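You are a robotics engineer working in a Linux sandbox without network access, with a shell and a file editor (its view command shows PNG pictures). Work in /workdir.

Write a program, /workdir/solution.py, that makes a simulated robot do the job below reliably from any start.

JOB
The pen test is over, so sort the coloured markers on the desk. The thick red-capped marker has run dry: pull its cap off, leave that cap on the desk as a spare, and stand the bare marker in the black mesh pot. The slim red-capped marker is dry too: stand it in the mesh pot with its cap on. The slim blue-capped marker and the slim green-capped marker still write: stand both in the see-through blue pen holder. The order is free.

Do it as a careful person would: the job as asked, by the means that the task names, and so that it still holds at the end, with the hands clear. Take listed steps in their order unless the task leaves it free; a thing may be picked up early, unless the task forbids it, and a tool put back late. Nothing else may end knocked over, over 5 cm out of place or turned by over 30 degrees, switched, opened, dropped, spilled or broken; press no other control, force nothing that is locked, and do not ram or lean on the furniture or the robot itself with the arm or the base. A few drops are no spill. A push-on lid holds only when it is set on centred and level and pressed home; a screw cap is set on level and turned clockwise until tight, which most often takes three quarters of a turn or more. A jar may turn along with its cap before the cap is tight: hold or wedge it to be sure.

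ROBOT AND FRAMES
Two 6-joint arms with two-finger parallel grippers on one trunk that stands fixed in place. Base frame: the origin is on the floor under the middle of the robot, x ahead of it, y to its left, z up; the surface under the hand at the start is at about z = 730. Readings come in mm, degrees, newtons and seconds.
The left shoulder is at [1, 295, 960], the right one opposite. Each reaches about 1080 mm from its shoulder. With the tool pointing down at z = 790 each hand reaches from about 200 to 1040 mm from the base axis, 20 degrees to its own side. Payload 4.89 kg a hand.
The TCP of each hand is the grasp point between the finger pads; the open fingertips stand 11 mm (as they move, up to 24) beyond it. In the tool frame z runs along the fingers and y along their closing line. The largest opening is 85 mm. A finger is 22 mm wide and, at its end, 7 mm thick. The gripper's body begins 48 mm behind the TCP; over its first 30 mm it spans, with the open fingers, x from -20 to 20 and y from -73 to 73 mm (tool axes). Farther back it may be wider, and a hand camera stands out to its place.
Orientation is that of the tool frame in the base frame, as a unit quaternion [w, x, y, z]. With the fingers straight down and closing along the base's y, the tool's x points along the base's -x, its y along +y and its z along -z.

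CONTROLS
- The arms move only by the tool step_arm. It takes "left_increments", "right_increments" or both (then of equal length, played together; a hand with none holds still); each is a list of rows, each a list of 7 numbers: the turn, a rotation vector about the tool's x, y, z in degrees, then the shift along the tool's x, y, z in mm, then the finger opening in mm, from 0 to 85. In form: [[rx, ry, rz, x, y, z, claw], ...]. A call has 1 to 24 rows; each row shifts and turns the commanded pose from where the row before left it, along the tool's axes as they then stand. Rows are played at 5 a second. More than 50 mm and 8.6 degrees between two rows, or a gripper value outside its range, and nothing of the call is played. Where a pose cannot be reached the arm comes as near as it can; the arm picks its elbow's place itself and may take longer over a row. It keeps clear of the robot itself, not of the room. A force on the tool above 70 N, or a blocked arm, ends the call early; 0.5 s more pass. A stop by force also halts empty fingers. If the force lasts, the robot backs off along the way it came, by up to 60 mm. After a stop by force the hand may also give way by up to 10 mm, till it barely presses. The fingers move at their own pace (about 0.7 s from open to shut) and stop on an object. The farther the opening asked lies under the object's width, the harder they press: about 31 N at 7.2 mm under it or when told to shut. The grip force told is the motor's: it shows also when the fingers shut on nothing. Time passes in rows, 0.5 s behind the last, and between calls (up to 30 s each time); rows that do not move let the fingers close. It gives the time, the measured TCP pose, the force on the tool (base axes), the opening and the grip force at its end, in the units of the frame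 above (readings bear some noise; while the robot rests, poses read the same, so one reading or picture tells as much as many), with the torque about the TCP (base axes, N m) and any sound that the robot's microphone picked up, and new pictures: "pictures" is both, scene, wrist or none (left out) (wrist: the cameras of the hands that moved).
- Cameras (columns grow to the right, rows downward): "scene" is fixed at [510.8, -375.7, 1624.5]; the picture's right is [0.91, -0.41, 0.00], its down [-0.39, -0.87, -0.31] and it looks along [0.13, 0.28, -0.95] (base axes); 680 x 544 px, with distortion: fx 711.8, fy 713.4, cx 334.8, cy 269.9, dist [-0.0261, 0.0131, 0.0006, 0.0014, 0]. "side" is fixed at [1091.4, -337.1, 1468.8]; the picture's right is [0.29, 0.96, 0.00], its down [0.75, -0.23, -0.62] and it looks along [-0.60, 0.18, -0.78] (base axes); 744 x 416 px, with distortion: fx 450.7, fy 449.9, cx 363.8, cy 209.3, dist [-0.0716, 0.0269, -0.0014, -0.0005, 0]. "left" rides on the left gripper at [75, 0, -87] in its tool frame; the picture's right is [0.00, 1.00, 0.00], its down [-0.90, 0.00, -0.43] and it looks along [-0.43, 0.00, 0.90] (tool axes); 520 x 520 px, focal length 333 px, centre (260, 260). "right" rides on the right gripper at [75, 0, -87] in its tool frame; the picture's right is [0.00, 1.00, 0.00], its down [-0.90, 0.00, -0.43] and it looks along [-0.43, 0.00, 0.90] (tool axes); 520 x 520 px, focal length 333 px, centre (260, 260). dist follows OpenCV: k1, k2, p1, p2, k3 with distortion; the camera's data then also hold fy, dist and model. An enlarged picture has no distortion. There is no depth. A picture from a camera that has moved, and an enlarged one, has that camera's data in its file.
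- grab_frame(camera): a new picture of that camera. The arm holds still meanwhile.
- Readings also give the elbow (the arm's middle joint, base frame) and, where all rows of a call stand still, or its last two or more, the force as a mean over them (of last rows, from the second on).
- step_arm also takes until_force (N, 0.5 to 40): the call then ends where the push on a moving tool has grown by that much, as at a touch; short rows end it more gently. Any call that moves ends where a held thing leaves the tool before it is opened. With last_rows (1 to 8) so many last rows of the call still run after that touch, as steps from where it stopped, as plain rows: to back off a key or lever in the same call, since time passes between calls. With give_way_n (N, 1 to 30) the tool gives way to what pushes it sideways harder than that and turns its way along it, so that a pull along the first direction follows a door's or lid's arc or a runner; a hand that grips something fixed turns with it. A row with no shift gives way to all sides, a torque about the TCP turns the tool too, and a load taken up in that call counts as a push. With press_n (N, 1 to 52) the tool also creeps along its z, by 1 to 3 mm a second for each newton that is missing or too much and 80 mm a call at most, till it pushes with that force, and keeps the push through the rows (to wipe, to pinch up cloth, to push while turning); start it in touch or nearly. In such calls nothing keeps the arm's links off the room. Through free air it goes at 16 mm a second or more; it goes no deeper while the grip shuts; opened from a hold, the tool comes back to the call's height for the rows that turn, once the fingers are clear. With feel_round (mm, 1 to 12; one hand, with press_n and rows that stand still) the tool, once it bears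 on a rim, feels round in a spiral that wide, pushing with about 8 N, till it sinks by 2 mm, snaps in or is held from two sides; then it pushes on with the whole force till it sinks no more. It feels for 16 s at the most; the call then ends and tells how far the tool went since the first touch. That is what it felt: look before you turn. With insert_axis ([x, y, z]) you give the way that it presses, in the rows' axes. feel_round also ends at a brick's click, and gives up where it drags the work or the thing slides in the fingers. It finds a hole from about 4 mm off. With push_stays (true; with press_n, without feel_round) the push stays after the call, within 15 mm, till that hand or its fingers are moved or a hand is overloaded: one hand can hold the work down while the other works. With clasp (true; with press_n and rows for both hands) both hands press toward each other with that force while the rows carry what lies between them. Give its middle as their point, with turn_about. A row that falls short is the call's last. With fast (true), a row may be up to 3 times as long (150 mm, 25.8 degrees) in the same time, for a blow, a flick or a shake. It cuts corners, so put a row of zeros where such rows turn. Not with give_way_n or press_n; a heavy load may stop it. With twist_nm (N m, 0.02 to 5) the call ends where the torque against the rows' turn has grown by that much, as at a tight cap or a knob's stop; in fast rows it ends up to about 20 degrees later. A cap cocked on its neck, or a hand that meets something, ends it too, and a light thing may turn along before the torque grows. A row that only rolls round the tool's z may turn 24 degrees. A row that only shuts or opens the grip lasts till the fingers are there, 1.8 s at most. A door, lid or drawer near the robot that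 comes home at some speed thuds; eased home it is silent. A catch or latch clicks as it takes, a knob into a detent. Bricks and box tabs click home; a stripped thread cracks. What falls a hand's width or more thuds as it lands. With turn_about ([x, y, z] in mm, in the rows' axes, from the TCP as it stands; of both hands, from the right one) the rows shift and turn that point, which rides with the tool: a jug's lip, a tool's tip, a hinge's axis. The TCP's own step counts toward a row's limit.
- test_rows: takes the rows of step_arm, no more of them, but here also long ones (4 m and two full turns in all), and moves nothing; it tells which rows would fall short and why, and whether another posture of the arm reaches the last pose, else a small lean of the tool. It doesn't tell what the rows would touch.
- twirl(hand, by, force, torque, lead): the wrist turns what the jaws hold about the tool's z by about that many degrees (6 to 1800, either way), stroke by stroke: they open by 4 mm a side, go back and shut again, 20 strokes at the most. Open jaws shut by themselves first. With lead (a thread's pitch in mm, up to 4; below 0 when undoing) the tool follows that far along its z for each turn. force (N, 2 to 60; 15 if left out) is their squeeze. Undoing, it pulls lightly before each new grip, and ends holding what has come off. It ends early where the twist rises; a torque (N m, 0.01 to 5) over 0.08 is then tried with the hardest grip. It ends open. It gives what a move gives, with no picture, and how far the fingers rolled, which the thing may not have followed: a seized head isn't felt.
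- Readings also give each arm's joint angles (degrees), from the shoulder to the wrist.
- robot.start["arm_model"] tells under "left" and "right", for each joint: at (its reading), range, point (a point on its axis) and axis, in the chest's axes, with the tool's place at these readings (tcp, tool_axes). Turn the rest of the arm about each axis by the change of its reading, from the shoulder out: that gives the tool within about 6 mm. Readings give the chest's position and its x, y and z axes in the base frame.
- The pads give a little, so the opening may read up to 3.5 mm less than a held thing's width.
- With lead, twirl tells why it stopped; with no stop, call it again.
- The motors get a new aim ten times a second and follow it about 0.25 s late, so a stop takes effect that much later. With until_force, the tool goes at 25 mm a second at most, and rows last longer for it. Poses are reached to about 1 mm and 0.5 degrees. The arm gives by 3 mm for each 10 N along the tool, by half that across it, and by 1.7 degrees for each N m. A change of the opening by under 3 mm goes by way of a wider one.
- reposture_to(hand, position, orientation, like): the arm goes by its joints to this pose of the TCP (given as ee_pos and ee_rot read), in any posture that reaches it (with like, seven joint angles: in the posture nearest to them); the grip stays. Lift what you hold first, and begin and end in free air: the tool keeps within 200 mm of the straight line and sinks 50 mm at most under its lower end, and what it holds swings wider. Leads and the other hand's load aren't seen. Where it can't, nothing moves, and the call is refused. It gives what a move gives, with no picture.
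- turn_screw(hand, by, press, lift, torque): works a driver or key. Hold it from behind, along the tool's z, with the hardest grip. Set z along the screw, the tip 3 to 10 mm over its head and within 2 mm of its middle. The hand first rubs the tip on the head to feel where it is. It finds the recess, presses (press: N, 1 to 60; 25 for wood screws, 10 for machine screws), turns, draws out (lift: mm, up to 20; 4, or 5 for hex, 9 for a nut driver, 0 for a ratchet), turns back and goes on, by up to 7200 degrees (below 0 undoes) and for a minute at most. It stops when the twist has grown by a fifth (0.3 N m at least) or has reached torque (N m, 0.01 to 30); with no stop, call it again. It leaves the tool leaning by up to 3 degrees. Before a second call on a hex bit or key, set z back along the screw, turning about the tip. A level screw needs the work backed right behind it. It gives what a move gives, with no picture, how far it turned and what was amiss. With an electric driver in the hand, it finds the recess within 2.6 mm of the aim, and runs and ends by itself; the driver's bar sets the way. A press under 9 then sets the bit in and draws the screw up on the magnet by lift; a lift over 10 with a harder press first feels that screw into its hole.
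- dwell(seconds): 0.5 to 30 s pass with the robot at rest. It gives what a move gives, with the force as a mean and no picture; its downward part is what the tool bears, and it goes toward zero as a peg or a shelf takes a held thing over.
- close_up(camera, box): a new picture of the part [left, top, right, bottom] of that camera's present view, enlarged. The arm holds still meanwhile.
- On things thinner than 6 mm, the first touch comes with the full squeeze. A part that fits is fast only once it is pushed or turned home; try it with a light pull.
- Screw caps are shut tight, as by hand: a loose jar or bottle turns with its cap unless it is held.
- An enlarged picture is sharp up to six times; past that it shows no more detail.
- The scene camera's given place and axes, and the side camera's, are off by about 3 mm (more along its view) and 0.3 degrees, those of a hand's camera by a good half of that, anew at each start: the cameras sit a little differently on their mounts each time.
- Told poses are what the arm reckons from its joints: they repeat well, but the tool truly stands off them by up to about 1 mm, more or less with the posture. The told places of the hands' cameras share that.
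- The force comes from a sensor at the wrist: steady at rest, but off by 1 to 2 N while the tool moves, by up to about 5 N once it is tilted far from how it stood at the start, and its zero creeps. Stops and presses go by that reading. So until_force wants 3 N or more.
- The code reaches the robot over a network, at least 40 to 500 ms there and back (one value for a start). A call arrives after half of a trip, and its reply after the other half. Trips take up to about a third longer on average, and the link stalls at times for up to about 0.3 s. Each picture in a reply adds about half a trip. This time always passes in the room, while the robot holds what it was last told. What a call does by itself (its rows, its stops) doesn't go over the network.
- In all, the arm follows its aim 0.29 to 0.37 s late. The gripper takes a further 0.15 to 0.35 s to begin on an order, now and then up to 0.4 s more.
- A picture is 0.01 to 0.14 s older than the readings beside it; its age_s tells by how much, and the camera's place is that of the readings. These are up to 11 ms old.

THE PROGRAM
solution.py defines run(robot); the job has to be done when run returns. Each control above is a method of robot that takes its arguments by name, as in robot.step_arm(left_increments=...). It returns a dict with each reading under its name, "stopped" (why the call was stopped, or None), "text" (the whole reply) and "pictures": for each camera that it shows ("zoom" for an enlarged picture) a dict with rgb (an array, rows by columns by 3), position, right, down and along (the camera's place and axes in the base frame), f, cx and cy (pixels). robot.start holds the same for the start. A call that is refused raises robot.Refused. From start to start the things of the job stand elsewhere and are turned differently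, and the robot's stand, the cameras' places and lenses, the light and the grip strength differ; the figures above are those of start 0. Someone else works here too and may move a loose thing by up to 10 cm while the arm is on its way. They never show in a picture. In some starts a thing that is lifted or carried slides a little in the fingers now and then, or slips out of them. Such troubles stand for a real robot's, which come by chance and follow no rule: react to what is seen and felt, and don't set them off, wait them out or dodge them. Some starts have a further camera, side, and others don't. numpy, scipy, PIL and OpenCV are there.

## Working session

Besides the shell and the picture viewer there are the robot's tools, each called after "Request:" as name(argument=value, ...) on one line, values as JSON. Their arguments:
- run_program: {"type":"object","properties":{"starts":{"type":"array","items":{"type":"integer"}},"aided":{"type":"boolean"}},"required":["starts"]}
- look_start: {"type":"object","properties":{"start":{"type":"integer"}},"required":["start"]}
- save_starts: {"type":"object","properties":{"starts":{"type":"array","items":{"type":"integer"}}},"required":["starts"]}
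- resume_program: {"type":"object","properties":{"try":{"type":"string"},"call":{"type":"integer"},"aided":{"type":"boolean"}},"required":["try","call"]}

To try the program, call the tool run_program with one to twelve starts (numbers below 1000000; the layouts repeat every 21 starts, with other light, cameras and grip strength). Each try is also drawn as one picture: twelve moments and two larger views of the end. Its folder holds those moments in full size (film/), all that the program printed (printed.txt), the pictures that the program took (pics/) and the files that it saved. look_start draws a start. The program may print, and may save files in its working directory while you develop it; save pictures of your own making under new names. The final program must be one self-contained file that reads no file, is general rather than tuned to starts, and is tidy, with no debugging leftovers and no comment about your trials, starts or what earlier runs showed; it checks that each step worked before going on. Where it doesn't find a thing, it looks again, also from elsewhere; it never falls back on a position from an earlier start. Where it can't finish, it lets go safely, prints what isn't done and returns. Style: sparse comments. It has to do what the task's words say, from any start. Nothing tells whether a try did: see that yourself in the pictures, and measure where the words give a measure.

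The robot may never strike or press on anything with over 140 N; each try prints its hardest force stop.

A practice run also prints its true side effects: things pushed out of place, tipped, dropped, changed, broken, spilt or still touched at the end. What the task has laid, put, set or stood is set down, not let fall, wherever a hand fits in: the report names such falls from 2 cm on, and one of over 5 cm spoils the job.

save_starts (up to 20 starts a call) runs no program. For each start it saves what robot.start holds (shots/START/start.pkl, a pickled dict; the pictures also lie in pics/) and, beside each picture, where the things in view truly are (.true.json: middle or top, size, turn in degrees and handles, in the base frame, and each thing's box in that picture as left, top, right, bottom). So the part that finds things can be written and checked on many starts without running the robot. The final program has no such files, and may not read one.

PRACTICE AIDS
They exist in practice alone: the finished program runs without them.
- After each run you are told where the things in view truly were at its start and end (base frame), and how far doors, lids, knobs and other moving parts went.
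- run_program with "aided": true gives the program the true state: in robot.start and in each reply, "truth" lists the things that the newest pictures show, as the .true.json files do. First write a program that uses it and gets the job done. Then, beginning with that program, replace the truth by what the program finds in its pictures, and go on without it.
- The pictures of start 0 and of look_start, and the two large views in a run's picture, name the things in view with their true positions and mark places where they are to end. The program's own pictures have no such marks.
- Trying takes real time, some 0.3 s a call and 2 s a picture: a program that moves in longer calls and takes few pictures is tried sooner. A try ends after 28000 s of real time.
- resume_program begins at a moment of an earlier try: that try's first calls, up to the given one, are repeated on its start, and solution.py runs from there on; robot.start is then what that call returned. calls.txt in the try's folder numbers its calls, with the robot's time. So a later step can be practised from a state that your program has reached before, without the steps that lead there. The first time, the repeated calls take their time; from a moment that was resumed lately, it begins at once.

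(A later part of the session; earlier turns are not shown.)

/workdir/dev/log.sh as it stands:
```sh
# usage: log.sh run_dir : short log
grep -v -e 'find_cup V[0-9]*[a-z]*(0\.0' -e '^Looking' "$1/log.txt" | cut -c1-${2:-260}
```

```bash
cd /workdir; cat src/d_hands.py src/e_plan.py
```

```text
class Hands:
    """Moves the two arms and takes pictures."""

    def __init__(self, robot):
        self.robot, self.reading = robot, robot.start
        self.links = {hand: Linkage(robot.start, hand) for hand in ("right", "left")}
        self.opening = dict.fromkeys(self.links, 85.0)
        self.load = dict.fromkeys(self.links)
        self.fixed_cameras = [c for c in robot.start["pictures"] if c not in self.links]
        self.gains = {}
        self.popped = False

    def pose(self, hand):
        w, x, y, z = self.reading[hand + "_ee_rot"]
        return np.array(self.reading[hand + "_ee_pos"], float), Rotation.from_quat([x, y, z, w]).as_matrix()

    def gap(self, hand):
        return float(np.clip(self.reading[hand + "_finger_gap"], 0, 85))

    def joints(self, hand):
        return np.delete(self.reading[hand + "_joint angles"], 2)

    def balls(self, hand):
        links = self.links[hand].forward(self.joints(hand))[2]
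        return np.concatenate([placed(gripper_balls(self.gap(hand)), *self.pose(hand)), links])

    def holds(self, hand):
        load = self.load[hand]
        return load is not None and self.gap(hand) > 2 * KINDS[load.name].radius - 7

    def look(self, camera):
        picture = self.robot.grab_frame(camera=camera)["pictures"][camera]
        loads = [rod_balls(in_base(load, *self.pose(hand))) + (0, 0, 0, 2)
                 for hand, load in self.load.items() if load and hand == camera]
        balls = np.concatenate([self.balls(hand) for hand in self.links] + loads)
        view = View(picture, camera in self.links, balls, self.gains.get(camera))
        self.gains[camera] = view.gain
        return view

    def play(self, paths, touch=None):
        """Plays a list of poses for each given hand. True where it ended at a touch."""
        rows = {}
        for hand, path in paths.items():
            poses = [self.pose(hand), *path]
            rows[hand + "_increments"] = [
                np.r_[turn_between(a, b), (q - p) @ a, self.opening[hand]].tolist()
                for (p, a), (q, b) in zip(poses, poses[1:])]
        guard = {"until_force": touch} if touch else {}
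        for first in range(0, len(path), 24):
            part = {key: value[first:first + 24] for key, value in rows.items()}
            self.reading = self.robot.step_arm(**part, **guard, pictures="none")
            stopped = self.reading["stopped"]
            self.popped |= "pop" in str(self.reading.get("heard"))
            for hand, load in self.load.items():
                if load and not self.holds(hand):
                    self.load[hand] = None
                    raise Trouble(f"the {KINDS[load.name].title} left the fingers")
            if stopped and touch:
                return True
            if stopped:
                raise Trouble(stopped)
        for hand, path in paths.items():
            position, axes = self.pose(hand)
            if norm(position - path[-1][0]) > 8 or norm(turn_between(axes, path[-1][1])) > 3:
                raise Trouble(f"the {hand} hand fell short")
        return False

    def line(self, hand, position, axes=None, step=35.0, touch=None):
        start = self.pose(hand)
        path = straight(start, (position, start[1] if axes is None else axes), step)
        return self.play({hand: path}, touch)

    def shift(self, hand, by, **options):
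        return self.line(hand, self.pose(hand)[0] + by, **options)

    def fingers(self, hand, opening):
        self.opening[hand] = float(opening)
        if opening > 0:
            self.load[hand] = None
        self.play({hand: [self.pose(hand)]})


def straight(start, goal, step):
    """Poses along a straight line, without the start."""
    turn = turn_between(start[1], goal[1])
    count = int(max(norm(goal[0] - start[0]) / step, norm(turn) / 7)) + 1
    return [(start[0] + f * (goal[0] - start[0]),
             start[1] @ Rotation.from_rotvec(f * turn, degrees=True).as_matrix())
            for f in np.arange(1, count + 1) / count]


def by_joints(link, start, goal, arch, step):
    """Poses along an even turn of all joints, the shoulder raised midway; None if out of reach."""
    a, b = link.joints(*start), link.joints(*goal)
    if not np.isfinite(a + b).all():
        return None

    def poses(shares):
        raised = np.outer(arch * np.sin(np.pi * shares), [0, 1, 0, 1, 0, 0])
        return link.forward(a + shares[:, None] * (b - a) - raised)[:2]

    shares = np.linspace(0, 1, 60)
    position, axes = poses(shares)
    effort = np.maximum(norm(np.diff(position, axis=0)), 5.5 * norm(turn_between(axes[:-1], axes[1:])))
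    done = np.r_[0, np.cumsum(effort + 1e-6)] / step
    return list(zip(*poses(np.interp(np.linspace(0, done[-1], int(done[-1]) + 2)[1:], done, shares))))


# A grip: where along the rod, the angle between the fingers and the way to the butt, whether
# the camera is on the butt's side (1) or not (-1), the roll about the rod, the opening.
Grip = namedtuple("Grip", "hand along slant side roll opening")
Plan = namedtuple("Plan", "value action arguments")
OTHER = {"left": "right", "right": "left"}
HOVER, PULL, RELEASE = 130.0, 48.0, 11.0


def grips_for(name, alongs, slants, sides=(1,), rolls=(0,)):
    width = 2 * KINDS[name].radius
    return [Grip(hand, *row) for hand in OTHER
            for row in grid(alongs, slants, sides, rolls, (width + 16, width + 9))]


def grip_pose(rod, grip):
    """The tool pose for a grip on a lying rod, with the fingertips just off the desk."""
    (cos, sin), (roll_cos, roll_sin) = cos_sin(grip.slant), cos_sin(grip.roll)
    up = roll_cos * UP + roll_sin * np.cross(rod.axis, UP)
    axes = frame(-cos * rod.axis - sin * up, grip.side * (cos * up - sin * rod.axis))
    corner = 11 * abs(axes[2, 0]) + (grip.opening / 2 + 7) * abs(axes[2, 1])
    tip = rod.butt + grip.along * rod.axis + (corner + 0.8 - KINDS[rod.name].radius) / roll_cos * up
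    return tip - fingertip(grip.opening) * axes[:, 2], axes


def in_tool(rod, position, axes):
    return Rod(rod.name, (rod.butt - position) @ axes, rod.axis @ axes)


def in_base(rod, position, axes):
    return Rod(rod.name, position + axes @ rod.butt, axes @ rod.axis)


def worth(room, clutter, slack):
    """How good poses are with these margins: 0 at best, minus infinity where one is impossible."""
    value = (np.minimum(room, 10) - 10 + 0.5 * (np.clip(clutter, -24, 8) - 8)
             + 0.25 * (np.minimum(slack, 12) - 12))
    return np.where((room > 0.5) & (slack > 0), value, -np.inf)


class Planner:
    """Chooses grips, poses and paths that keep clear of everything known."""

    def __init__(self, hands, world):
        self.hands, self.world = hands, world
        self.stand_values = {}

    def margins(self, hand, position, axes, opening, load=None, skip=None, other=None):
        """For tool poses: room to known things, room to clutter, and joint slack."""
        link, world = self.hands.links[hand], self.world
        joints = link.joints(position, axes)
        slack = link.slack(joints)
        room, clutter = np.full((2, len(slack)), -99.0)
        if other is None:
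            other = self.hands.balls(OTHER[hand])
        tool = gripper_balls(opening)
        if load:
            tool = np.concatenate([tool, rod_balls(load)])
        reachable = np.flatnonzero(slack > -6)
        for part in np.array_split(reachable, len(reachable) // 100 + 1) if len(reachable) else ():
            balls = np.concatenate([placed(tool, position[part], axes[part]),
                                    link.forward(joints[part])[2]], 1)
            points, radii = balls[..., :3], balls[..., 3]
            height = points[..., 2] - DESK + 20 * (np.arange(radii.shape[1]) < FINGER_BALLS)
            room[part] = (np.minimum(world.room(points, skip), height) - radii).min(1)
            clutter[part] = (world.clutter(points) - radii).min(1)
            low, high = points.min((0, 1)) - 170, points.max((0, 1)) + 170
            near = other[((other[:, :3] > low) & (other[:, :3] < high)).all(1)]
            if len(near):
                room[part] = np.minimum(room[part], gap_between(balls, near) - 8)
        return room, clutter, slack

    def grip_worth(self, rod, grips, other=None):
        """The worth of each grip, with the straight way down to it."""
        values = np.zeros(len(grips))
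        heights = np.outer([0, 45, 90, HOVER], UP)
        for hand, opening in {(grip.hand, grip.opening) for grip in grips}:
            chosen = [k for k, g in enumerate(grips) if (g.hand, g.opening) == (hand, opening)]
            position, axes = map(np.array, zip(*(grip_pose(rod, grips[k]) for k in chosen)))
            margins = self.margins(hand, (position[:, None] + heights).reshape(-1, 3),
                                   np.repeat(axes, len(heights), 0), opening, None, rod.name, other)
            narrow = opening < 2 * KINDS[rod.name].radius + 12
            values[chosen] = worth(*(m.reshape(len(chosen), -1).min(1) for m in margins)) - 2 * narrow
        return values

    def stand_pose(self, hand, load):
        """The best tool pose for standing the held marker in its container, with its worth."""
        kind, world = KINDS[load.name], self.world
        cup = world.cups[kind.home]
        if kind.home == "pot":
            spots, leans = np.concatenate([[0 * UP], ring(11, 6), ring(21, 10)]), (0, 8, 16)
        else:
            spots, leans = COMPARTMENT * heading(cup.turn + np.arange(45, 360, 90)), (0,)
        tries = grid(np.arange(0, 360, 15), leans, np.arange(len(spots)), (0, 4, 8, 12))
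        way, (cos, sin), drop = heading(tries[:, 0]), cos_sin(tries[:, 1]), tries[:, 3]
        axis = cos * UP + sin * way
        butt = at_height(cup.centre + spots[tries[:, 2].astype(int)], FLOOR) + drop[:, None] * UP
        axes = frame(axis, way) @ frame(load.axis, UP).T
        position = butt - axes @ load.butt
        link, rise = self.hands.links[hand], (RIM[kind.home] + 18 - butt[:, 2:]) * UP
        slack = np.minimum(*(link.slack(link.joints(position + k * rise, axes)) for k in (0, 1)))

        line = rod_balls(Rod(load.name, butt, axis))[..., :3]
        skip = "holder" if kind.home == "holder" else None
        space = np.min([world.room(line + k * rise[:, None], skip).min(1) for k in (0, 0.35, 0.7)], 0)
        space -= kind.radius
        values = 0.5 * (np.minimum(space, 16) - 16) - 0.3 * drop - 0.04 * tries[:, 1]
        if kind.home == "holder":
            values += 0.03 * (norm((butt - link.base)[:, :2]) - norm((cup.centre - link.base)[:2]) - 25)
        chosen = np.flatnonzero((slack > 0) & (space > -6))
        if not len(chosen):
            return -np.inf, None
        opening = 2 * kind.radius + RELEASE
        chosen = chosen[np.argsort(-values[chosen])[:900]]
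        room, clutter, _ = self.margins(hand, position[chosen], axes[chosen], opening)
        values = values[chosen] + worth(1.4 * room, clutter, slack[chosen])
        for k in np.argsort(-values)[:30]:
            best = chosen[k]
            above = position[best] + np.outer([0.15, 0.3, 0.6, 1], rise[best])
            if self.margins(hand, above, axes[[best] * 4], opening)[0].min() > 0.5:
                return values[k], (position[best], axes[best])
        return -np.inf, None

    def direct(self, rod):
        """A grip from which the marker can be stood in its container."""
        if rod.name == "bare":
            grips = grips_for(rod.name, (80, 83), (45, 52))
        else:
            alongs = (106, 112) if KINDS[rod.name].home == "pot" else (112, 116)
            grips = grips_for(rod.name, alongs, (45, 53, 60, 68))
        values = self.grip_worth(rod, grips)
        best = Plan(-np.inf, None, ())
        for k in np.argsort(-values):
            grip, value = grips[k], values[k] - 0.03 * abs(grips[k].slant - 58)
            if value <= best.value:
                continue
            key = (rod.name, *grip[:3])
            if key not in self.stand_values:
                load = in_tool(rod, *grip_pose(rod, grip))
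                self.stand_values[key] = self.stand_pose(grip.hand, load)[0]
            value += 0.5 * self.stand_values[key]
            if value > best.value:
                best = Plan(value, "stand", (rod.name, grip))
        return best

    def uncapping(self, rod):
        """One grip on the barrel, one on the cap, and room to pull the cap off."""
        pulled = rod._replace(butt=rod.butt + PULL * rod.axis)
        cap = rod_balls(Rod("cap", pulled.butt + KINDS["thick"].tip * rod.axis, rod.axis))[:, :3]
        spot = worth(self.world.room(cap, rod.name).min() - 9, self.world.clutter(cap).min() - 9, 99)
        nobody = np.zeros((0, 4))
        barrels = grips_for(rod.name, (25, 40), (118, 132), (1, -1))
        caps = grips_for(rod.name, (111,), (48, 60), (1, -1))
        firsts = self.grip_worth(rod, barrels, nobody)
        seconds = np.minimum(*(self.grip_worth(r, caps, nobody) for r in (rod, pulled)))
        seconds -= [1.5 * (grip.side < 0) + 0.03 * (60 - grip.slant) for grip in caps]
        pairs = sorted(((a + b + spot, first, second) for a, first in zip(firsts, barrels)
                        for b, second in zip(seconds, caps) if first.hand != second.hand), reverse=True)
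        for value, first, second in pairs[:40]:
            if not np.isfinite(value):
                break
            link, pose = self.hands.links[first.hand], grip_pose(rod, first)
            other = np.concatenate([placed(gripper_balls(first.opening), *pose),
                                    link.forward(link.joints(*pose))[2]]) + (0, 0, 0, 5)
            if all(np.isfinite(self.grip_worth(r, [second], other)[0]) for r in (rod, pulled)):
                return Plan(value, "uncap", (first, second))
        return Plan(-np.inf, None, ())

    def next_step(self, rod):
        return self.uncapping(rod) if rod.name == "thick" else self.direct(rod)

    def free_spots(self, rod):
        """Places to lay a rod on bare desk, the handiest first."""
        kind = KINDS[rod.name]
        tries = grid(np.arange(400, 950, 30), np.arange(-500, 350, 30),
                     bearing(rod.axis) + np.arange(-180, 180, 30))
        axis, middle = heading(tries[:, 2]), at_height(tries, DESK + kind.radius)
        butt = middle - kind.length / 2 * axis
        length = kind.length + PULL * (rod.name == "thick")
        line = chain(butt, butt + length * axis, 0, 9)[..., :3]
        free = np.minimum(self.world.to_unknown[World.cell(line)], self.world.room(line, rod.name)).min(1)
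        cost = (0.012 * norm(middle - rod.butt - kind.length / 2 * rod.axis)
                + 0.012 * abs(tries[:, 2] - bearing(rod.axis)) - 0.12 * np.minimum(free, 65)
                - 0.04 * np.minimum(self.world.inset(line).min(1), 110))
        return [Rod(rod.name, butt[k], axis[k]) for k in np.argsort(cost) if free[k] > 20]

    def shifting(self, rod):
        """Any grip on a hemmed-in marker, and a spot where its next step works."""
        last = 80 if rod.name == "bare" else 120
        grips = grips_for(rod.name, np.arange(20, last + 1, 10), np.arange(45, 136, 15), (1, -1), (0, -9, 9))
        values = self.grip_worth(rod, grips) - [
            0.025 * abs(g.along - 68) + 0.03 * abs(g.slant - 90) + 0.6 * abs(g.roll) for g in grips]
        order = [k for k in np.argsort(-values) if np.isfinite(values[k])]
        order = [k for hand in OTHER for k in [k for k in order if grips[k].hand == hand][:6]]
        plans = [Plan(-np.inf, None, ())]
        for spot in self.free_spots(rod)[:400] if order else ():
            there = self.grip_worth(spot, [grips[k] for k in order])
            best = np.argmax(values[order] + there)
            if np.isfinite(there[best]):
                after = self.next_step(spot).value
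                value = values[order[best]] + there[best] + after
                plans.append(Plan(value, "shift", (grips[order[best]], spot)))
                good = [plan for plan in plans if plan.value > values[order[0]] - 9]
                if len(good) >= 5:
                    break
        return max(plans, key=lambda plan: plan.value)

    def lay_pose(self, hand, load):
        """A tool pose that lays the load on a free spot near the hand."""
        held = in_base(load, *self.hands.pose(hand))
        spots = self.free_spots(held)[:600]
        if not spots:
            raise Trouble("no free spot on the desk")
        butt, axis = (np.array([getattr(spot, key) for spot in spots]) for key in ("butt", "axis"))
        axes = frame(axis, -UP) @ frame(load.axis, UP).T
        position = butt - axes @ load.butt
        values = worth(*self.margins(hand, position, axes, 30)) - np.linspace(0, 6, len(spots))
        if not np.isfinite(values.max()):
            raise Trouble("no free spot in reach")
        return position[values.argmax()], axes[values.argmax()]

    def look_pose(self, hand, target, distance, near=None):
        """A tool pose whose camera looks down on the target, past the fingers and their load."""
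        link, load = self.hands.links[hand], self.hands.load[hand]
        tries = grid(np.arange(0, 360, 15), (0, 10, 20, 30, 40), (-0.33, 0.33) if load else (0,))
        way, (cos, sin) = heading(tries[:, 0]), cos_sin(tries[:, 1])
        axes = frame(sin * way - cos * UP, -way)
        ray = (axes @ unit(np.array([-0.16, 0, 1.03]) + tries[:, 2:] * (0, 1, 0))[..., None])[..., 0]
        position = target - distance * ray - axes @ CAMERA
        room, clutter, slack = self.margins(hand, position, axes, self.hands.opening[hand], load)
        values = worth(room - 12, clutter - 8, slack) - 0.15 * np.degrees(np.arccos(-ray[:, 2]))
        if near is None:
            values -= 0.03 * abs((tries[:, 0] + 180) % 360 - 180)
        else:
            values -= 0.03 * norm(turn_between(axes, near[1]))
        best = values.argmax()
        return (position[best], axes[best]) if np.isfinite(values[best]) else None

    def route(self, hand, goal, opening, skip=None):
        """A clear path to the goal: direct if it can be, else by way of higher poses."""
        link, start, load = self.hands.links[hand], self.hands.pose(hand), self.hands.load[hand]

        def path(option, step):
            a, b = ((p + rise * UP, axes) for (p, axes), rise in zip((start, goal), option))
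            middle = by_joints(link, a, b, option[2], step)
            if middle:
                return ((straight(start, a, step) if option[0] else []) + middle
                        + (straight(b, goal, step) if option[1] else []))

        best = (-np.inf, None)
        options = grid((0, 60, 130, 220), (0, 60, 130), (0, 5, 12, 24))
        for option in options[np.argsort(options @ (1, 1.1, 11))]:
            poses = path(option, 14.0)
            if poses:
                position, axes = map(np.array, zip(start, *poses))
                room, clutter, _ = self.margins(hand, position, axes, opening, load, skip)
                away = np.minimum(norm((position - start[0])[:, :2]), norm((position - goal[0])[:, :2]))
                spare = min((m - np.minimum(min(m[0], m[-1]) - 2 + 0.2 * away, 15)).min()
                            for m in (room, clutter + 5))
                if room.min() > min(room[0], room[-1], 3) - 1 and spare > best[0]:
                    best = (spare, option)
                if best[0] >= 0:
                    break
        if best[1] is None:
            raise Trouble(f"no clear way for the {hand} hand")
        return path(best[1], 42.0)
```

```bash
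cd /workdir; cat src/f_job.py; cat dev/debug.py dev/build.sh
```

```text
class Job:
    """The steps of the job, each checked before the next."""

    FAR = {"right": (770, -290), "left": (740, 50)}
    PARK = {"right": (510, -330), "left": (510, 240)}
    SEARCH = (("right", (640, -130)), ("right", (900, -420)), ("left", (900, 100)),
              ("left", (500, 20)), ("right", (930, -130)), ("left", (700, 330)))

    def __init__(self, robot):
        self.robot = robot
        self.hands, self.world = Hands(robot), World()
        self.planner = Planner(self.hands, self.world)
        self.uncapped = False
        self.stood = set()
        self.pattern = None

    def travel(self, hand, goal, opening=None, skip=None):
        hands = self.hands
        widest = max(hands.gap(hand), opening or 0)
        path = self.planner.route(hand, goal, widest, skip)
        if opening is not None:
            hands.opening[hand] = float(opening)
        hands.play({hand: path})

    def look_at(self, hand, target, distance, near=None):
        pose = self.planner.look_pose(hand, target, distance, near)
        if pose is None:
            raise Trouble(f"the {hand} hand finds no place to look from")
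        self.travel(hand, pose, None if self.hands.load[hand] else 85)
        return self.hands.look(hand)

    def park(self, hand):
        goal = at_height(self.PARK[hand], DESK + 320), frame(-UP, [-1, 0, 0])
        if norm(self.hands.pose(hand)[0] - goal[0]) > 10:
            self.travel(hand, goal, 85)

    def fixed_views(self):
        return [self.hands.look(camera) for camera in self.hands.fixed_cameras]

    def to_do(self):
        first = "bare" if self.uncapped else "thick"
        return [name for name in (first, "red", "green", "blue") if name not in self.stood]

    def survey(self):
        """Looks over the whole desk, and from further places while something is missing."""
        views = []
        for hand in OTHER:
            self.park(OTHER[hand])
            views.append(self.look_at(hand, at_height(self.FAR[hand], DESK), 400))
            self.park(hand)
        views += [self.hands.look(hand) for hand in OTHER] + self.fixed_views()
        complete = self.interpret(views)
        for hand, target in self.SEARCH:
            if complete:
                break
            with suppress(Trouble):
                views.append(self.look_at(hand, at_height(target, DESK), 330))
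            self.park(hand)
            complete = self.interpret(views)
        for name in self.to_do():
            if name not in self.world.lying and KINDS[name].home in self.world.cups:
                self.see_standing(views, name)
        self.world.map_clutter(views)

    def interpret(self, views):
        """Renews the world from these views; True if nothing is missing."""
        world = self.world
        world.outline_desk(views)
        cups = {name: world.locate_cup(views, name) for name in RIM}
        world.cups = {name: cup for name, cup in cups.items() if cup}
        world.standing = {}
        for name in sorted(self.stood):
            if cups[KINDS[name].home]:
                self.see_standing(views, name)
        names = ["red", "green", "blue"]
        names = names + ["bare", "cap"] if self.uncapped else ["thick"] + names
        world.locate_rods(views, [name for name in names if name not in world.standing])
        self.stood -= set(world.lying)
        return all(cups.values()) and all(name in world.lying for name in self.to_do())

    def see_standing(self, views, name):
        score, rod = find_standing(views, name, self.world.cups[KINDS[name].home])
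        if score > 0.4:
            self.world.standing[name] = rod
            self.stood.add(name)
        return score > 0.4

    def check_cup(self, view, name):
        """Refines a container's place from a near view; False if it is not there."""
        known = self.world.cups[name]
        score, cup = find_cup(view, name, known)[0]
        rim = view.sample(view.r, known.centre + ring(40, 16))
        if np.isfinite(rim).mean() < 0.75:
            return True
        there = confirms(score, cup, known)
        if there and (cup.error < 1.3 * known.error or not same_place(cup, known)):
            self.world.cups[name] = cup
        return there or cup.error > 3.5

    def check_rod(self, view, name, least):
        known = self.world.lying[name]
        guess = np.r_[place_of(known)[:2], bearing(known.axis)]
        starts = guess + grid([-5, 0, 5], [-5, 0, 5], [0])
        score, rod = fit_lying(view, name, starts)[0]
        rival = {"red": "thick", "thick": "red"}.get(name)
        if score < least or (rival and fit_lying(view, rival, starts)[0][0] > score + 0.1):
            self.world.doubted.append(known)
            raise Trouble(f"the {KINDS[name].title} is not where it was seen")
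        self.world.lying[name] = rod

    def grasp(self, name, grip):
        """Comes down on a lying marker, looking twice on the way, and grips it."""
        hands, world, hand = self.hands, self.world, grip.hand
        position, axes = grip_pose(world.lying[name], grip)
        self.travel(hand, (position + HOVER * UP, axes), grip.opening)
        for height in (35, 8):
            view = hands.look(hand)
            self.check_rod(view, name, 0.5 if name == "bare" and height > 10 else 0.3)
            for cup in list(world.cups) if height > 10 else ():
                if not self.check_cup(view, cup):
                    raise Trouble(f"the {cup} is not where it was seen")
            if not np.isfinite(self.planner.grip_worth(world.lying[name], [grip])[0]):
                raise Trouble(f"no room to grip the {KINDS[name].title}")
            position, axes = grip_pose(world.lying[name], grip)
            hands.line(hand, at_height(position, hands.pose(hand)[0][2]), axes)
            if hands.line(hand, position + height * UP, axes, step=12, touch=8):
                raise Trouble("the hand met something on its way down")
        hands.line(hand, position - 8 * UP, axes, step=2.5, touch=4)
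        if hands.pose(hand)[0][2] > position[2] + 5:
            raise Trouble("the fingers met something beside the marker")
        hands.shift(hand, 1.3 * UP)
        hands.fingers(hand, 0)
        if not -3 < hands.gap(hand) - 2 * KINDS[name].radius < 3.8:
            hands.fingers(hand, grip.opening)
            raise Trouble(f"the fingers missed the {KINDS[name].title}")
        rod = world.lying[name]
        hands.load[hand] = in_tool(rod, *grip_pose(rod, grip))
        self.pattern = print_on(view.unmasked(), name, rod.butt[None], rod.axis[None])[0]

    def pick(self, name, grip):
        self.park(OTHER[grip.hand])
        self.grasp(name, grip)
        del self.world.lying[name]
        self.hands.shift(grip.hand, 30 * UP, step=10)

    def set_down(self, hand, depth):
        """Lowers the load till it touches the desk, and lets go."""
        hands = self.hands
        load = hands.load[hand]
        hands.shift(hand, -depth * UP, step=2.5, touch=4)
        hands.shift(hand, UP)
        rod = in_base(load, *hands.pose(hand))
        hands.fingers(hand, 2 * KINDS[load.name].radius + RELEASE)
        self.world.lying[load.name] = Rod(load.name, at_height(rod.butt, DESK + KINDS[load.name].radius),
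                                          unit(rod.axis * (1, 1, 0)), 4.0)

    def rise(self, hand):
        height = self.hands.pose(hand)[0][2]
        self.hands.shift(hand, max(DESK + HOVER + 20 - height, 45) * UP, step=20)

    def lay(self, hand, pose):
        self.travel(hand, (pose[0] + 30 * UP, pose[1]))
        self.hands.shift(hand, -18 * UP, step=5, touch=4)
        self.set_down(hand, 22)
        self.rise(hand)

    def shift(self, grip, spot):
        """Moves a hemmed-in marker to a free spot."""
        self.pick(spot.name, grip)
        self.lay(grip.hand, grip_pose(spot, grip))

    def uncap(self, first, second):
        """Holds the barrel just off the desk with one hand and pulls the cap off with the other."""
        hands, world, tip = self.hands, self.world, KINDS["thick"].tip
        self.park(second.hand)
        self.grasp("thick", first)
        self.grasp("thick", second)
        axis = world.lying["thick"].axis
        hands.play({hand: [(hands.pose(hand)[0] + 4 * UP, hands.pose(hand)[1])] for hand in OTHER})
        position, axes = hands.pose(second.hand)
        hands.popped = False
        try:
            hands.play({second.hand: [(position + d * axis, axes)
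                                      for d in (*range(2, 16, 2), *np.linspace(18, PULL, 6))]})
        finally:
            self.uncapped = hands.popped or all(hands.load.values())
        del world.lying["thick"]
        held = hands.load[second.hand]
        hands.load[second.hand] = Rod("cap", held.butt + tip * held.axis, held.axis)
        hands.load[first.hand] = hands.load[first.hand]._replace(name="bare")
        for grip in (second, first):
            self.set_down(grip.hand, 12)
            self.rise(grip.hand)
            if grip is second:
                self.park(grip.hand)

    def see_load(self, hand, view):
        """Renews the pose of the held marker; gives how far its butt has moved in the fingers."""
        load = self.hands.load[hand]
        score, seen = find_held(view, load, self.pattern, *self.hands.pose(hand))
        if score < 0.45:
            raise Trouble(f"the {KINDS[load.name].title} is not seen in the fingers")
        self.hands.load[hand] = seen
        return norm(seen.butt - load.butt)

    def see_home(self, hand, home, near):
        """Looks down into a container, wherever it stands now, and at what stands in it."""
        world = self.world
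        for _ in range(3):
            view = self.look_at(hand, world.cups[home].centre, 260, near)
            score, cup = find_cup(view, home, world.cups[home])[0]
            views = [view] + self.fixed_views()
            if confirms(score, cup, world.cups[home]):
                world.cups[home] = cup
                for name in self.stood:
                    if KINDS[name].home == home:
                        self.see_standing(views, name)
                return views
            world.cups[home] = world.locate_cup(views, home) or world.cups[home]
        raise Trouble(f"the {home} is not where it was seen")

    def insert(self, hand, home, wary):
        """Lowers the held marker into its container; False if something was amiss on the way."""
        hands, world = self.hands, self.world
        for _ in range(4):
            value, pose = self.planner.stand_pose(hand, hands.load[hand])
            if not np.isfinite(value):
                raise Trouble(f"this grip does not reach into the {home}")
            position, axes = pose
            butt = in_base(hands.load[hand], *pose).butt
            level = position + (RIM[home] - butt[2]) * UP
            self.travel(hand, (level + 18 * UP, axes))
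            hands.line(hand, level + 18 * UP, axes)
            view = hands.look(hand)
            if self.see_load(hand, view) < 5:
                break
        else:
            return False
        slid = (in_base(hands.load[hand], *pose).butt - butt) * (1, 1, 0)
        position, level = position - slid / 2, level - slid / 2
        good = not wary or rim_in_place(view, home, world.cups[home]) > 0.35
        good = good and not hands.line(hand, level - 35 * UP, axes, step=5, touch=4)
        good = good and (not wary or rim_in_place(hands.look(hand), home, world.cups[home]) > 0.35)
        if good:
            hands.line(hand, position, axes, step=5, touch=4)
            if hands.pose(hand)[0][2] - position[2] < 22:
                return True
        hands.line(hand, at_height(hands.pose(hand)[0], level[2] + 25), step=15)
        return False

    def stand(self, name, grip):
        """Picks a marker up by its top end and stands it in its container."""
        hands, world, hand, home = self.hands, self.world, grip.hand, KINDS[name].home
        self.pick(name, grip)
        for attempt in range(4):
            before = world.cups[home].centre
            views = self.see_home(hand, home, self.planner.stand_pose(hand, hands.load[hand])[1])
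            self.see_load(hand, views[0])
            if self.insert(hand, home, wary=not attempt or norm(world.cups[home].centre - before) > 3):
                break
        else:
            raise Trouble(f"the {KINDS[name].title} does not go into the {home}")
        world.standing[name] = in_base(hands.load[hand], *hands.pose(hand))
        hands.fingers(hand, 2 * KINDS[name].radius + RELEASE)
        hands.shift(hand, 70 * UP, step=10)
        if not self.see_standing(self.see_home(hand, home, hands.pose(hand)), name):
            raise Trouble(f"the {KINDS[name].title} is not seen in the {home}")

    def choose(self):
        """The next step: the first marker that has a good one, else the least bad."""
        self.planner.stand_values = {}
        plans = [Plan(-np.inf, None, ())]
        for hand in OTHER:
            self.park(hand)
        for name in self.to_do():
            rod, home = self.world.lying.get(name), KINDS[name].home
            if rod is None or (home and home not in self.world.cups):
                continue
            plan = self.planner.next_step(rod)
            if plan.value < -9:
                shift = self.planner.shifting(rod)
                plan = shift if shift.value > plan.value + 3 else plan
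            if plan.value > -22:
                return plan
            plans.append(plan)
        return max(plans, key=lambda plan: plan.value)

    def let_go(self):
        """Frees both hands: a lone load is laid on a free spot."""
        hands = self.hands
        shared = all(hands.load.values()) or "thick" in self.world.lying
        for hand, load in hands.load.items():
            if load and load.name in ("thick", "cap") and shared:
                self.set_down(hand, 12)
            elif load:
                self.rise(hand)
                self.lay(hand, self.planner.lay_pose(hand, load))
        for hand in OTHER:
            if hands.pose(hand)[0][2] < DESK + HOVER + 60:
                hands.fingers(hand, np.clip(hands.gap(hand), 24, 34))
                self.rise(hand)

    def work(self):
        fresh, sure = False, False
        for _ in range(40):
            try:
                if not sure:
                    self.let_go()
                    self.survey()
                    fresh = sure = True
                plan = self.choose()
                if plan.action:
                    fresh = False
                    getattr(self, plan.action)(*plan.arguments)
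                elif fresh:
                    break
                else:
                    sure = False
            except (Trouble, self.robot.Refused) as trouble:
                print("Looking again:", trouble)
                sure = False
        for name in self.to_do():
            print("Not done:", KINDS[name].title)


def run(robot):
    Job(robot).work()

# ---- development only
import pickle, time, functools, traceback
np.set_printoptions(precision=1, suppress=True, linewidth=200)
_T0=time.process_time(); _J={}
def _log(*a):
    j=_J.get('j'); s=' '.join(map(str,('[%5.1f c%d]'%(j.hands.reading.get('clock',0) if j else 0,time.process_time()-_T0),*a)))
    open('log.txt','a').write(s+'\n')
def _f(x):
    if isinstance(x,Rod): return '%s(b%s a%s e%.1f)'%(x.name,np.round(x.butt,1),'%.1f/%.1f'%(bearing(x.axis),np.degrees(np.arcsin(np.clip(x.axis[2],-1,1)))),x.error)
    if isinstance(x,Cup): return 'cup(%s t%.1f e%.1f)'%(x.centre[:2],x.turn,x.error)
    if isinstance(x,Grip): return 'G(%s s%d sl%d sd%d r%d o%d)'%x
    if isinstance(x,(tuple,list)): return '('+' '.join(_f(y) for y in x)+')'
    if isinstance(x,(float,np.floating)): return '%.2f'%x
    if isinstance(x,np.ndarray): return str(x[:,2].round(2).tolist() if x.shape==(3,3) else x)
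    if isinstance(x,View): return 'V%d'%x.n
    return str(x)
def _wrap(owner,name,when=lambda a,r:True,show=lambda a,r:_f(r)):
    f=owner[name] if isinstance(owner,dict) else getattr(owner,name)
    def g(*a,**k):
        r=f(*a,**k)
        if when(a,r): _log(name,show(a,r))
        return r
    if isinstance(owner,dict): owner[name]=g
    else: setattr(owner,name,g)
_N=[0]
_VI=View.__init__
def _vi(self,picture,on_hand,balls,gain=None):
    _VI(self,picture,on_hand,balls,gain)
    if not len(balls): self.n=_N[0]; return
    _N[0]+=1; self.n=_N[0]; j=_J.get('j')
    if j and SAVE:
        h=j.hands; pic=dict(picture); pic['rgb']=cv2.imencode('.png',pic['rgb'])[1]
        pickle.dump(dict(pic=pic,on_hand=on_hand,balls=balls.astype(np.float32),gain=gain,clock=h.reading.get('clock'),where=[fr.name for fr in traceback.extract_stack()][-8:],
          poses={k:h.pose(k) for k in h.links},load={k:v and tuple(v) for k,v in h.load.items()},cups={k:tuple(v) for k,v in j.world.cups.items()},lying={k:tuple(v) for k,v in j.world.lying.items()},
          truth=_J.get('truth')),open('v%03d.pkl'%self.n,'wb'))
View.__init__=_vi
SAVE=True
_wrap(Job,'choose')
_wrap(Job,'survey',show=lambda a,r:' '.join(_f(v) for v in [*a[0].world.cups.values(),*a[0].world.lying.values()])+' wall %.0f stood %s lastV %d'%(a[0].world.wall,a[0].stood,_N[0]))
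_wrap(globals(),'fit_lying',when=lambda a,r:len(a[2])==9,show=lambda a,r:_f(a[0])+_f(r[0]))
_wrap(globals(),'find_cup',when=lambda a,r:len(a)==3,show=lambda a,r:_f(a[0])+a[1]+_f(r[0]))
_wrap(globals(),'find_held',show=lambda a,r:_f(a[0])+_f(r)+' was '+_f(a[1]))
_wrap(globals(),'find_standing',show=lambda a,r:_f(a[0])+_f(r))
_wrap(globals(),'rim_in_place',show=lambda a,r:_f(a[0])+' '+a[1]+' '+_f(r))
_wrap(Job,'insert')
_wrap(Job,'pick',show=lambda a,r:'grip %s'%a[0].hands.reading[a[2].hand+'_gripper_force'])
_wrap(Job,'grasp',show=lambda a,r:'gap %.1f dz %.1f'%(a[0].hands.gap(a[2].hand),a[0].hands.pose(a[2].hand)[0][2]-grip_pose(a[0].world.lying[a[1]],a[2])[0][2]))
_wrap(Hands,'play',when=lambda a,r:(a[0].reading['stopped'] and 'as much as was asked' not in a[0].reading['stopped']) or a[0].reading.get('heard'),show=lambda a,r:'%s heard=%s'%(a[0].reading['stopped'],a[0].reading.get('heard')))
class _Proxy:
    def __init__(s,r): s._r=r
    def __getattr__(s,n):
        v=getattr(s._r,n)
        if n not in('grab_frame','close_up','step_arm'): return v
        def g(**k):
            r=v(**k)
            if n!='step_arm': _J['truth']=r.get('truth')
            else: _J['last']=r
            return r
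        return g
_TI=Trouble.__init__
def _ti(self,*a):
    Exception.__init__(self,*a); l=_J.get('last',{}); _log('TROUBLE',*a,'|',l.get('stopped'),'|',l.get('heard'),l.get('left_ee_pos'),l.get('right_ee_pos'),l.get('left_finger_gap'),l.get('right_finger_gap'),[fr.name for fr in traceback.extract_stack() if fr.name!='g'][-6:-1])
    if SAVE and 'j' in _J:
        j=_J['j']; _J['nt']=_J.get('nt',0)+1; w=dict(j.world.__dict__); w['to_clutter']=w['to_clutter'].astype(np.float16); w['to_unknown']=w['to_unknown'].astype(np.float16)
        for k in('lying','standing','cups'): w[k]={n:tuple(v) for n,v in w[k].items()}
        w['doubted']=[tuple(v) for v in w['doubted']]
        pickle.dump(dict(world=w,reading={k:v for k,v in j.hands.reading.items() if k!='pictures'},load={k:v and tuple(v) for k,v in j.hands.load.items()},opening=j.hands.opening,uncapped=j.uncapped,stood=j.stood),open('t%02d.pkl'%_J['nt'],'wb'))
Trouble.__init__=_ti
def run(robot):
    j=_J['j']=Job(_Proxy(robot)); j.work(); _log('END')
cd /workdir; cat src/a_geom.py src/b_see.py src/c_world.py src/d_hands.py src/e_plan.py src/f_job.py > dev/clean.py
if [ "$1" = clean ]; then cp dev/clean.py solution.py; else cat dev/clean.py dev/debug.py > solution.py; fi
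python3 -m py_compile solution.py
```

```bash
cd /workdir; sh dev/log.sh runs/009_start9 230 | head -120; cat dev/r1.py; cat dev/show.py; ls runs
```

```text
[ 13.3 c3] survey cup([ 769.  -180.6] t0.0 e2.5) cup([ 901.9 -236.1] t37.4 e2.9) thick(b[663.3 -71.  738.5] a-0.7/0.0 e2.9) red(b[ 685.7 -253.2  736.5] a1.3/0.0 e3.9) green(b[ 596.  -267.5  736.5] a-0.4/0.0 e2.6) blue(b[ 665.9 -42
[ 13.3 c4] choose (-0.95 shift (G(left s70 sl120 sd1 r0 o33) thick(b[546.1 -19.6 738.5] a-60.7/0.0 e0.0)))
[ 21.8 c4] fit_lying V7(0.90 thick(b[663.2 -71.4 738.5] a-0.4/0.0 e2.7))
[ 21.8 c4] fit_lying V7(0.43 red(b[667.2 -68.1 736.5] a-1.1/0.0 e2.7))
[ 21.8 c4] find_cup V7pot(0.78 cup([ 767.9 -177.5] t0.0 e4.0))
[ 21.8 c4] find_cup V7holder(0.71 cup([ 909.6 -239.5] t37.7 e9.8))
[ 28.1 c4] fit_lying V8(0.86 thick(b[663.6 -71.4 738.5] a-0.4/0.0 e3.7))
[ 28.1 c4] fit_lying V8(0.38 red(b[674.1 -68.1 736.5] a-1.4/0.0 e3.9))
[ 36.4 c4] grasp gap 16.4 dz 0.3
[ 38.1 c4] pick grip 33.6
[ 52.6 c4] choose (0.00 uncap (G(left s40 sl118 sd1 r0 o33) G(right s111 sl60 sd1 r0 o33)))
[ 55.4 c4] fit_lying V9(0.78 thick(b[546.4 -18.4 738.5] a-61.0/0.0 e3.0))
[ 55.4 c4] fit_lying V9(0.48 red(b[549.5 -23.1 736.5] a-60.1/0.0 e3.0))
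[ 55.4 c4] find_cup V9pot(0.20 cup([ 781.1 -165. ] t0.0 e9.0))
[ 61.5 c5] fit_lying V10(0.60 thick(b[546.1 -19.6 738.5] a-60.6/0.0 e4.3))
[ 61.5 c5] fit_lying V10(0.40 red(b[551.4 -25.  736.5] a-60.5/0.0 e4.3))
[ 69.6 c5] grasp gap 16.4 dz 0.1
[ 72.3 c5] fit_lying V11(0.64 thick(b[548.4 -17.3 738.5] a-61.8/0.0 e2.0))
[ 72.3 c5] fit_lying V11(0.48 red(b[549.  -17.8 736.5] a-60.9/0.0 e2.1))
[ 79.5 c5] fit_lying V12(0.60 thick(b[547.6 -17.3 738.5] a-61.5/0.0 e1.7))
[ 79.5 c5] fit_lying V12(0.52 red(b[546.8 -18.8 736.5] a-60.0/0.0 e1.7))
[ 87.7 c5] grasp gap 18.0 dz -0.0
[ 92.3 c5] play None heard=pop
[110.3 c6] choose (-0.69 stand (bare G(right s83 sl52 sd1 r0 o33)))
[114.3 c6] fit_lying V13(0.80 bare(b[547.1 -17.9 738.5] a-60.4/0.0 e2.1))
[120.6 c6] fit_lying V14(0.60 bare(b[543.6 -12.9 738.5] a-60.5/0.0 e1.7))
[128.5 c6] grasp gap 16.4 dz 0.0
[130.2 c6] pick grip 33.5
[133.0 c7] find_cup V15pot(0.75 cup([ 769.2 -178.8] t0.0 e2.2))
[133.0 c7] find_held V15(0.61 bare(b[64.4 -0.  75.2] a180.0/-39.4 e0.0)) was bare(b[66.  -0.  73.8] a180.0/-38.0 e0.0)
[137.9 c8] find_held V18(0.67 bare(b[65.6 -0.  73.8] a180.0/-38.1 e0.0)) was bare(b[64.4 -0.  75.2] a180.0/-39.4 e0.0)
[137.9 c8] rim_in_place V18 pot 0.72
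[141.5 c8] rim_in_place V19 pot 0.76
[145.2 c8] insert True
[151.3 c8] find_cup V20pot(0.86 cup([ 768.9 -179.5] t0.0 e2.1))
[151.3 c8] find_standing (V20 V21 V22)(0.72 bare(b[ 765. -158.  734.] a-70.6/79.2 e0.0))
[155.4 c10] choose (-11.25 shift (G(right s70 sl120 sd1 r0 o29) red(b[ 521.9 -415.3  736.5] a31.3/0.0 e0.0)))
[160.2 c10] fit_lying V23(0.78 red(b[ 685.2 -248.9  736.5] a-1.1/0.0 e2.7))
[160.2 c10] fit_lying V23(0.31 thick(b[ 679.4 -252.1  738.5] a-0.5/0.0 e2.6))
[160.2 c10] find_cup V23pot(0.73 cup([ 766.7 -180.7] t0.0 e3.2))
[160.2 c11] find_cup V23holder(0.33 cup([ 902.9 -235.6] t36.9 e7.0))
[160.2 c11] TROUBLE no room to grip the slim red marker | None | None [510.0, 239.8, 1049.3] [742.4, -251.8, 885.8] 85.2 28.5 ['run', 'work', 'shift', 'pick', 'grasp']
[179.6 c12] find_standing (V24 V25 V26 V27 V28 V29)(0.70 bare(b[ 771.4 -164.8  734. ] a-86.2/82.3 e0.0))
[179.6 c14] survey cup([ 769.  -180.5] t0.0 e2.5) cup([ 901.8 -236. ] t37.4 e2.9) red(b[ 683.6 -248.5  736.5] a-1.4/0.0 e4.3) green(b[ 596.1 -267.8  736.5] a-0.0/0.0 e2.6) blue(b[ 665.7 -429.9  736.5] a0.2/0.0 e2.9) cap(b[ 620.5 -
[179.6 c17] choose (-14.89 shift (G(right s80 sl135 sd1 r0 o22) red(b[ 550.3 -412.6  736.5] a28.6/0.0 e0.0)))
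[189.9 c17] fit_lying V30(0.75 red(b[ 686.  -249.1  736.5] a-0.9/0.0 e2.8))
[189.9 c17] fit_lying V30(0.30 thick(b[ 679.7 -253.9  738.5] a0.4/0.0 e2.8))
[189.9 c17] find_cup V30pot(0.79 cup([ 768.  -180.3] t0.0 e4.2))
[189.9 c17] find_cup V30holder(0.24 cup([ 908.1 -234.9] t37.7 e10.9))
[196.0 c17] TROUBLE the hand met something on its way down | stopped in row 8 (right hand): the force on the tool changed by as much as was asked; the commanded pose now lies on the row's line, as far along as the tool got | None 
[215.7 c19] find_standing (V31 V32 V33 V34 V35 V36)(0.73 bare(b[ 772.2 -162.9  734. ] a-86.2/82.3 e0.0))
[215.7 c20] survey cup([ 769.7 -178.7] t0.0 e2.5) cup([ 901.9 -235.9] t37.6 e2.9) red(b[ 683.5 -248.8  736.5] a-1.2/0.0 e4.3) green(b[ 595.8 -267.8  736.5] a-0.0/0.0 e2.6) blue(b[ 665.8 -429.8  736.5] a-0.1/0.0 e2.9) cap(b[ 620.5 
[215.7 c24] choose (-11.15 shift (G(right s70 sl120 sd1 r0 o29) red(b[ 520.4 -412.8  736.5] a28.8/0.0 e0.0)))
[225.7 c24] fit_lying V37(0.81 red(b[ 684.9 -249.5  736.5] a-0.9/0.0 e2.7))
[225.7 c24] fit_lying V37(0.33 thick(b[ 679.3 -252.6  738.5] a-0.4/0.0 e2.6))
[225.7 c24] find_cup V37pot(0.77 cup([ 767.7 -178.8] t0.0 e3.2))
[225.7 c24] find_cup V37holder(0.36 cup([ 902.9 -236.2] t37.6 e7.0))
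[225.7 c24] TROUBLE no room to grip the slim red marker | None | None [510.2, 238.6, 1049.3] [741.0, -249.2, 887.0] 85.2 28.8 ['run', 'work', 'shift', 'pick', 'grasp']
[241.8 c25] find_standing (V38 V39 V40 V41 V42 V43)(0.71 bare(b[ 767.6 -153.4  734. ] a-74.2/77.4 e0.0))
[241.8 c26] survey cup([ 769.9 -178.6] t0.0 e2.5) cup([ 902.2 -235.9] t37.7 e2.9) red(b[ 684.8 -248.6  736.5] a-1.2/0.0 e4.4) green(b[ 596.1 -267.2  736.5] a-0.6/0.0 e2.6) blue(b[ 665.9 -429.9  736.5] a0.1/0.0 e2.9) cap(b[ 622.  -
[241.8 c29] choose (-12.00 shift (G(right s70 sl120 sd1 r0 o29) red(b[ 550.4 -412.8  736.5] a28.8/0.0 e0.0)))
[250.3 c29] fit_lying V44(0.81 red(b[ 685.  -249.5  736.5] a-0.9/0.0 e2.7))
[250.3 c29] fit_lying V44(0.32 thick(b[ 679.5 -252.8  738.5] a-0.4/0.0 e2.6))
[250.3 c29] find_cup V44pot(0.74 cup([ 767.7 -179.1] t0.0 e3.2))
[250.3 c29] find_cup V44holder(0.39 cup([ 902.2 -235.7] t38.1 e7.0))
[250.3 c29] TROUBLE no room to grip the slim red marker | None | None [509.9, 241.5, 1049.5] [743.3, -250.4, 886.4] 85.2 29.4 ['run', 'work', 'shift', 'pick', 'grasp']
[266.3 c30] find_standing (V45 V46 V47 V48 V49 V50)(0.72 bare(b[ 770.1 -160.3  734. ] a-78.8/80.6 e0.0))
[266.3 c32] survey cup([ 770.1 -178.8] t0.0 e2.5) cup([ 902.1 -235.8] t37.4 e2.9) red(b[ 685.1 -248.6  736.5] a-1.4/0.0 e4.4) green(b[ 595.6 -266.9  736.5] a-0.6/0.0 e2.6) blue(b[ 665.7 -429.7  736.5] a0.0/0.0 e2.9) cap(b[ 621.1 -
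[266.3 c34] choose (-11.82 shift (G(right s70 sl135 sd1 r0 o29) red(b[ 550.3 -412.6  736.5] a28.6/0.0 e0.0)))
[275.0 c34] fit_lying V51(0.82 red(b[ 685.8 -249.5  736.5] a-0.9/0.0 e2.9))
[275.0 c34] fit_lying V51(0.32 thick(b[ 679.  -253.   738.5] a-0.0/0.0 e2.9))
[275.0 c34] find_cup V51pot(0.79 cup([ 768.3 -178.4] t0.0 e4.4))
[275.0 c34] find_cup V51holder(0.29 cup([ 906.4 -226.5] t4.3 e11.3))
[281.4 c34] fit_lying V52(0.64 red(b[ 687.2 -249.4  736.5] a-0.8/0.0 e5.2))
[281.4 c34] fit_lying V52(0.20 thick(b[ 677.7 -252.4  738.5] a-0.6/0.0 e5.1))
[289.6 c34] grasp gap 12.4 dz -0.2
[291.3 c34] pick grip 33.9
[304.4 c37] choose (-1.76 stand (red G(right s112 sl60 sd1 r0 o29)))
[308.6 c37] fit_lying V53(0.70 red(b[ 549.4 -415.4  736.5] a28.7/0.0 e2.1))
[308.6 c37] fit_lying V53(0.30 thick(b[ 549.4 -420.4  738.5] a30.3/0.0 e2.0))
[314.8 c37] fit_lying V54(0.72 red(b[ 549.  -415.8  736.5] a28.9/0.0 e1.7))
[314.8 c37] fit_lying V54(0.30 thick(b[ 548.6 -421.1  738.5] a30.3/0.0 e1.7))
[322.8 c37] grasp gap 14.3 dz 0.2
[324.5 c37] pick grip 34.0
[327.6 c37] find_cup V55pot(0.78 cup([ 770.5 -177.5] t0.0 e2.2))
[327.6 c37] find_standing (V55 V56 V57)(0.98 bare(b[ 776.2 -177.5  734. ] a0.0/90.0 e0.0))
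[327.6 c38] find_held V55(0.78 red(b[96.5 -0.  81.7] a180.0/-31.0 e0.0)) was red(b[97.1 -0.  79.6] a180.0/-30.0 e0.0)
[333.7 c38] find_held V58(0.80 red(b[97.5 -0.  80.7] a180.0/-30.4 e0.0)) was red(b[96.5 -0.  81.7] a180.0/-31.0 e0.0)
[333.7 c38] rim_in_place V58 pot 0.74
[337.4 c38] rim_in_place V59 pot 0.84
[341.3 c38] insert True
[347.8 c38] find_cup V60pot(0.92 cup([ 770.5 -177.2] t0.0 e2.1))
[347.8 c39] find_standing (V60 V61 V62)(0.78 bare(b[ 767.2 -154.4  734. ] a-74.2/78.3 e0.0))
[347.8 c39] find_standing (V60 V61 V62)(0.91 red(b[ 762.9 -194.7  734. ] a166.8/84.1 e0.0))
[352.0 c40] choose (-1.96 shift (G(right s70 sl120 sd1 r0 o29) green(b[ 520.8 -413.4  736.5] a29.4/0.0 e0.0)))
[355.9 c40] fit_lying V63(0.79 green(b[ 594.4 -266.9  736.5] a-0.8/0.0 e2.6))
[355.9 c40] find_cup V63pot(0.68 cup([ 765.8 -179.5] t0.0 e5.3))
[355.9 c40] find_cup V63holder(0.25 cup([ 902.5 -235.5] t38.5 e10.6))
[362.1 c40] fit_lying V64(0.74 green(b[ 593.7 -267.   736.5] a-0.9/0.0 e3.6))
[370.4 c40] grasp gap 12.7 dz -0.0
[372.1 c40] pick grip 33.9
[384.7 c41] choose (-1.01 stand (green G(right s116 sl45 sd1 r0 o29)))
[387.2 c41] fit_lying V65(0.63 green(b[ 522.  -414.7  736.5] a29.4/0.0 e2.1))
[393.4 c41] fit_lying V66(0.70 green(b[ 522.3 -414.3  736.5] a29.0/0.0 e1.7))
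[401.5 c41] grasp gap 15.2 dz 0.1
[403.1 c41] pick grip 34.3
[406.0 c41] find_cup V67holder(0.96 cup([ 902.1 -234. ] t37.8 e2.2))
[406.0 c41] find_held V67(0.80 green(b[ 80.4   0.  107.6] a-180.0/-45.1 e0.0)) was green(b[ 80.6   0.  107.3] a-180.0/-45.0 e0.0)
[411.1 c42] find_held V70(0.79 green(b[ 79.8   0.  107.9] a-180.0/-45.5 e0.0)) was green(b[ 80.4   0.  107.6] a-180.0/-45.1 e0.0)
[411.1 c42] rim_in_place V70 holder 0.98
[414.8 c42] rim_in_place V71 holder 0.78
[418.9 c42] insert True
[425.0 c42] find_cup V72holder(1.00 cup([ 903.3 -234.9] t37.4 e2.2))
[425.0 c42] find_standing (V72 V73 V74)(0.98 green(b[ 926.8 -239.   734. ] a163.3/89.9 e0.0))
[429.4 c42] choose (-7.37 stand (blue G(right s112 sl68 sd1 r0 o29)))
[432.1 c42] fit_lying V75(0.90 blue(b[ 664.3 -430.2  736.5] a-0.4/0.0 e2.1))
[438.5 c42] fit_lying V76(0.78 blue(b[ 663.3 -430.7  736.5] a-0.4/0.0 e1.7))
[446.7 c42] grasp gap 15.2 dz -0.2
[448.3 c42] pick grip 33.8
[450.6 c43] find_cup V77holder(1.00 cup([ 902.1 -237.6] t37.4 e2.2))
import sys; sys.path.insert(0,'/workdir/dev')
from clean import *
from show import vload
import common
np.set_printoptions(precision=1,suppress=True,linewidth=200)
class R: pass
r=R(); r.start=common.load(0)
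job=Job(r)
def V(n):
    d=vload('005',n); return View(d['pic'],d['on_hand'],d['balls'],d['gain'])
job.uncapped=True
vs=[V(n) for n in range(40,46)]
job.interpret(vs); job.world.map_clutter(vs); del job.world.lying['green']
d=vload('005',48)
def setpose(h,p,a):
    rd=job.hands.reading=dict(job.hands.reading); rd[h+'_ee_pos']=p; x,y,z,w=Rotation.from_matrix(a).as_quat(); rd[h+'_ee_rot']=[w,x,y,z]
    rd[h+'_joint angles']=np.insert(job.hands.links[h].joints(p,a),2,0)
for h in OTHER: setpose(h,*d['poses'][h])
load=job.hands.load['right']=Rod(*d['load']['right'])
val,(p,a)=job.planner.stand_pose('right',load)
print(val,p,a)
above=p+123*UP
link=job.hands.links['right']
print(link.joints(*job.hands.pose('right')),link.joints(above,a),link.joints(p,a))
for lv in (0,350,450):
    A,B=((q+max(DESK+lv-q[2],0)*UP,ax) for q,ax in (job.hands.pose('right'),(above,a)))
    path=by_joints(link,A,B,25)
    if path is None: print(lv,None); continue
    P,AX=map(np.array,zip(*path))
    print(lv,*job.planner.margins('right',P,AX,15,load),sep='\n')
print([ (t['name'],t.get('centre')) for t in d['truth']])
print(d['truth'][0])
import sys,pickle,cv2,numpy as np,glob
sys.path.insert(0,'/workdir/dev')
from common import sheet
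def rdir(run):
    a=run.split('_'); return glob.glob(f'/workdir/runs/{int(a[0]):03d}_start{a[1] if len(a)>1 else "*"}')[0]
def vload(run,n):
    d=pickle.load(open(rdir(run)+'/v%03d.pkl'%n,'rb')); d['pic']['rgb']=cv2.imdecode(d['pic']['rgb'],1); return d
if __name__=='__main__':
    # show.py 6_1:3,4 6_5:7 [cols=3] [size=520]
    o=dict(cols=3,size=520); ims=[]
    for a in sys.argv[1:]:
        if '=' in a: k,v=a.split('='); o[k]=int(v); continue
        run,ns=a.split(':')
        for n in map(int,ns.split(',')):
            d=vload(run,n); im=d['pic']['rgb'].copy(); cv2.putText(im,f'{run}:{n}',(5,20),0,0.7,(255,255,0),2); ims.append(im)
    sheet(ims,o['cols'],'/workdir/dev/out.png',o['size'],0.65)
003_start0
004_start5
005_start0
006_start0
006_start1
006_start2
006_start3
006_start4
006_start5
007_start4
008_start0
009_start10
009_start11
009_start12
009_start13
009_start14
009_start15
009_start16
009_start17
009_start6
009_start7
009_start8
009_start9
```

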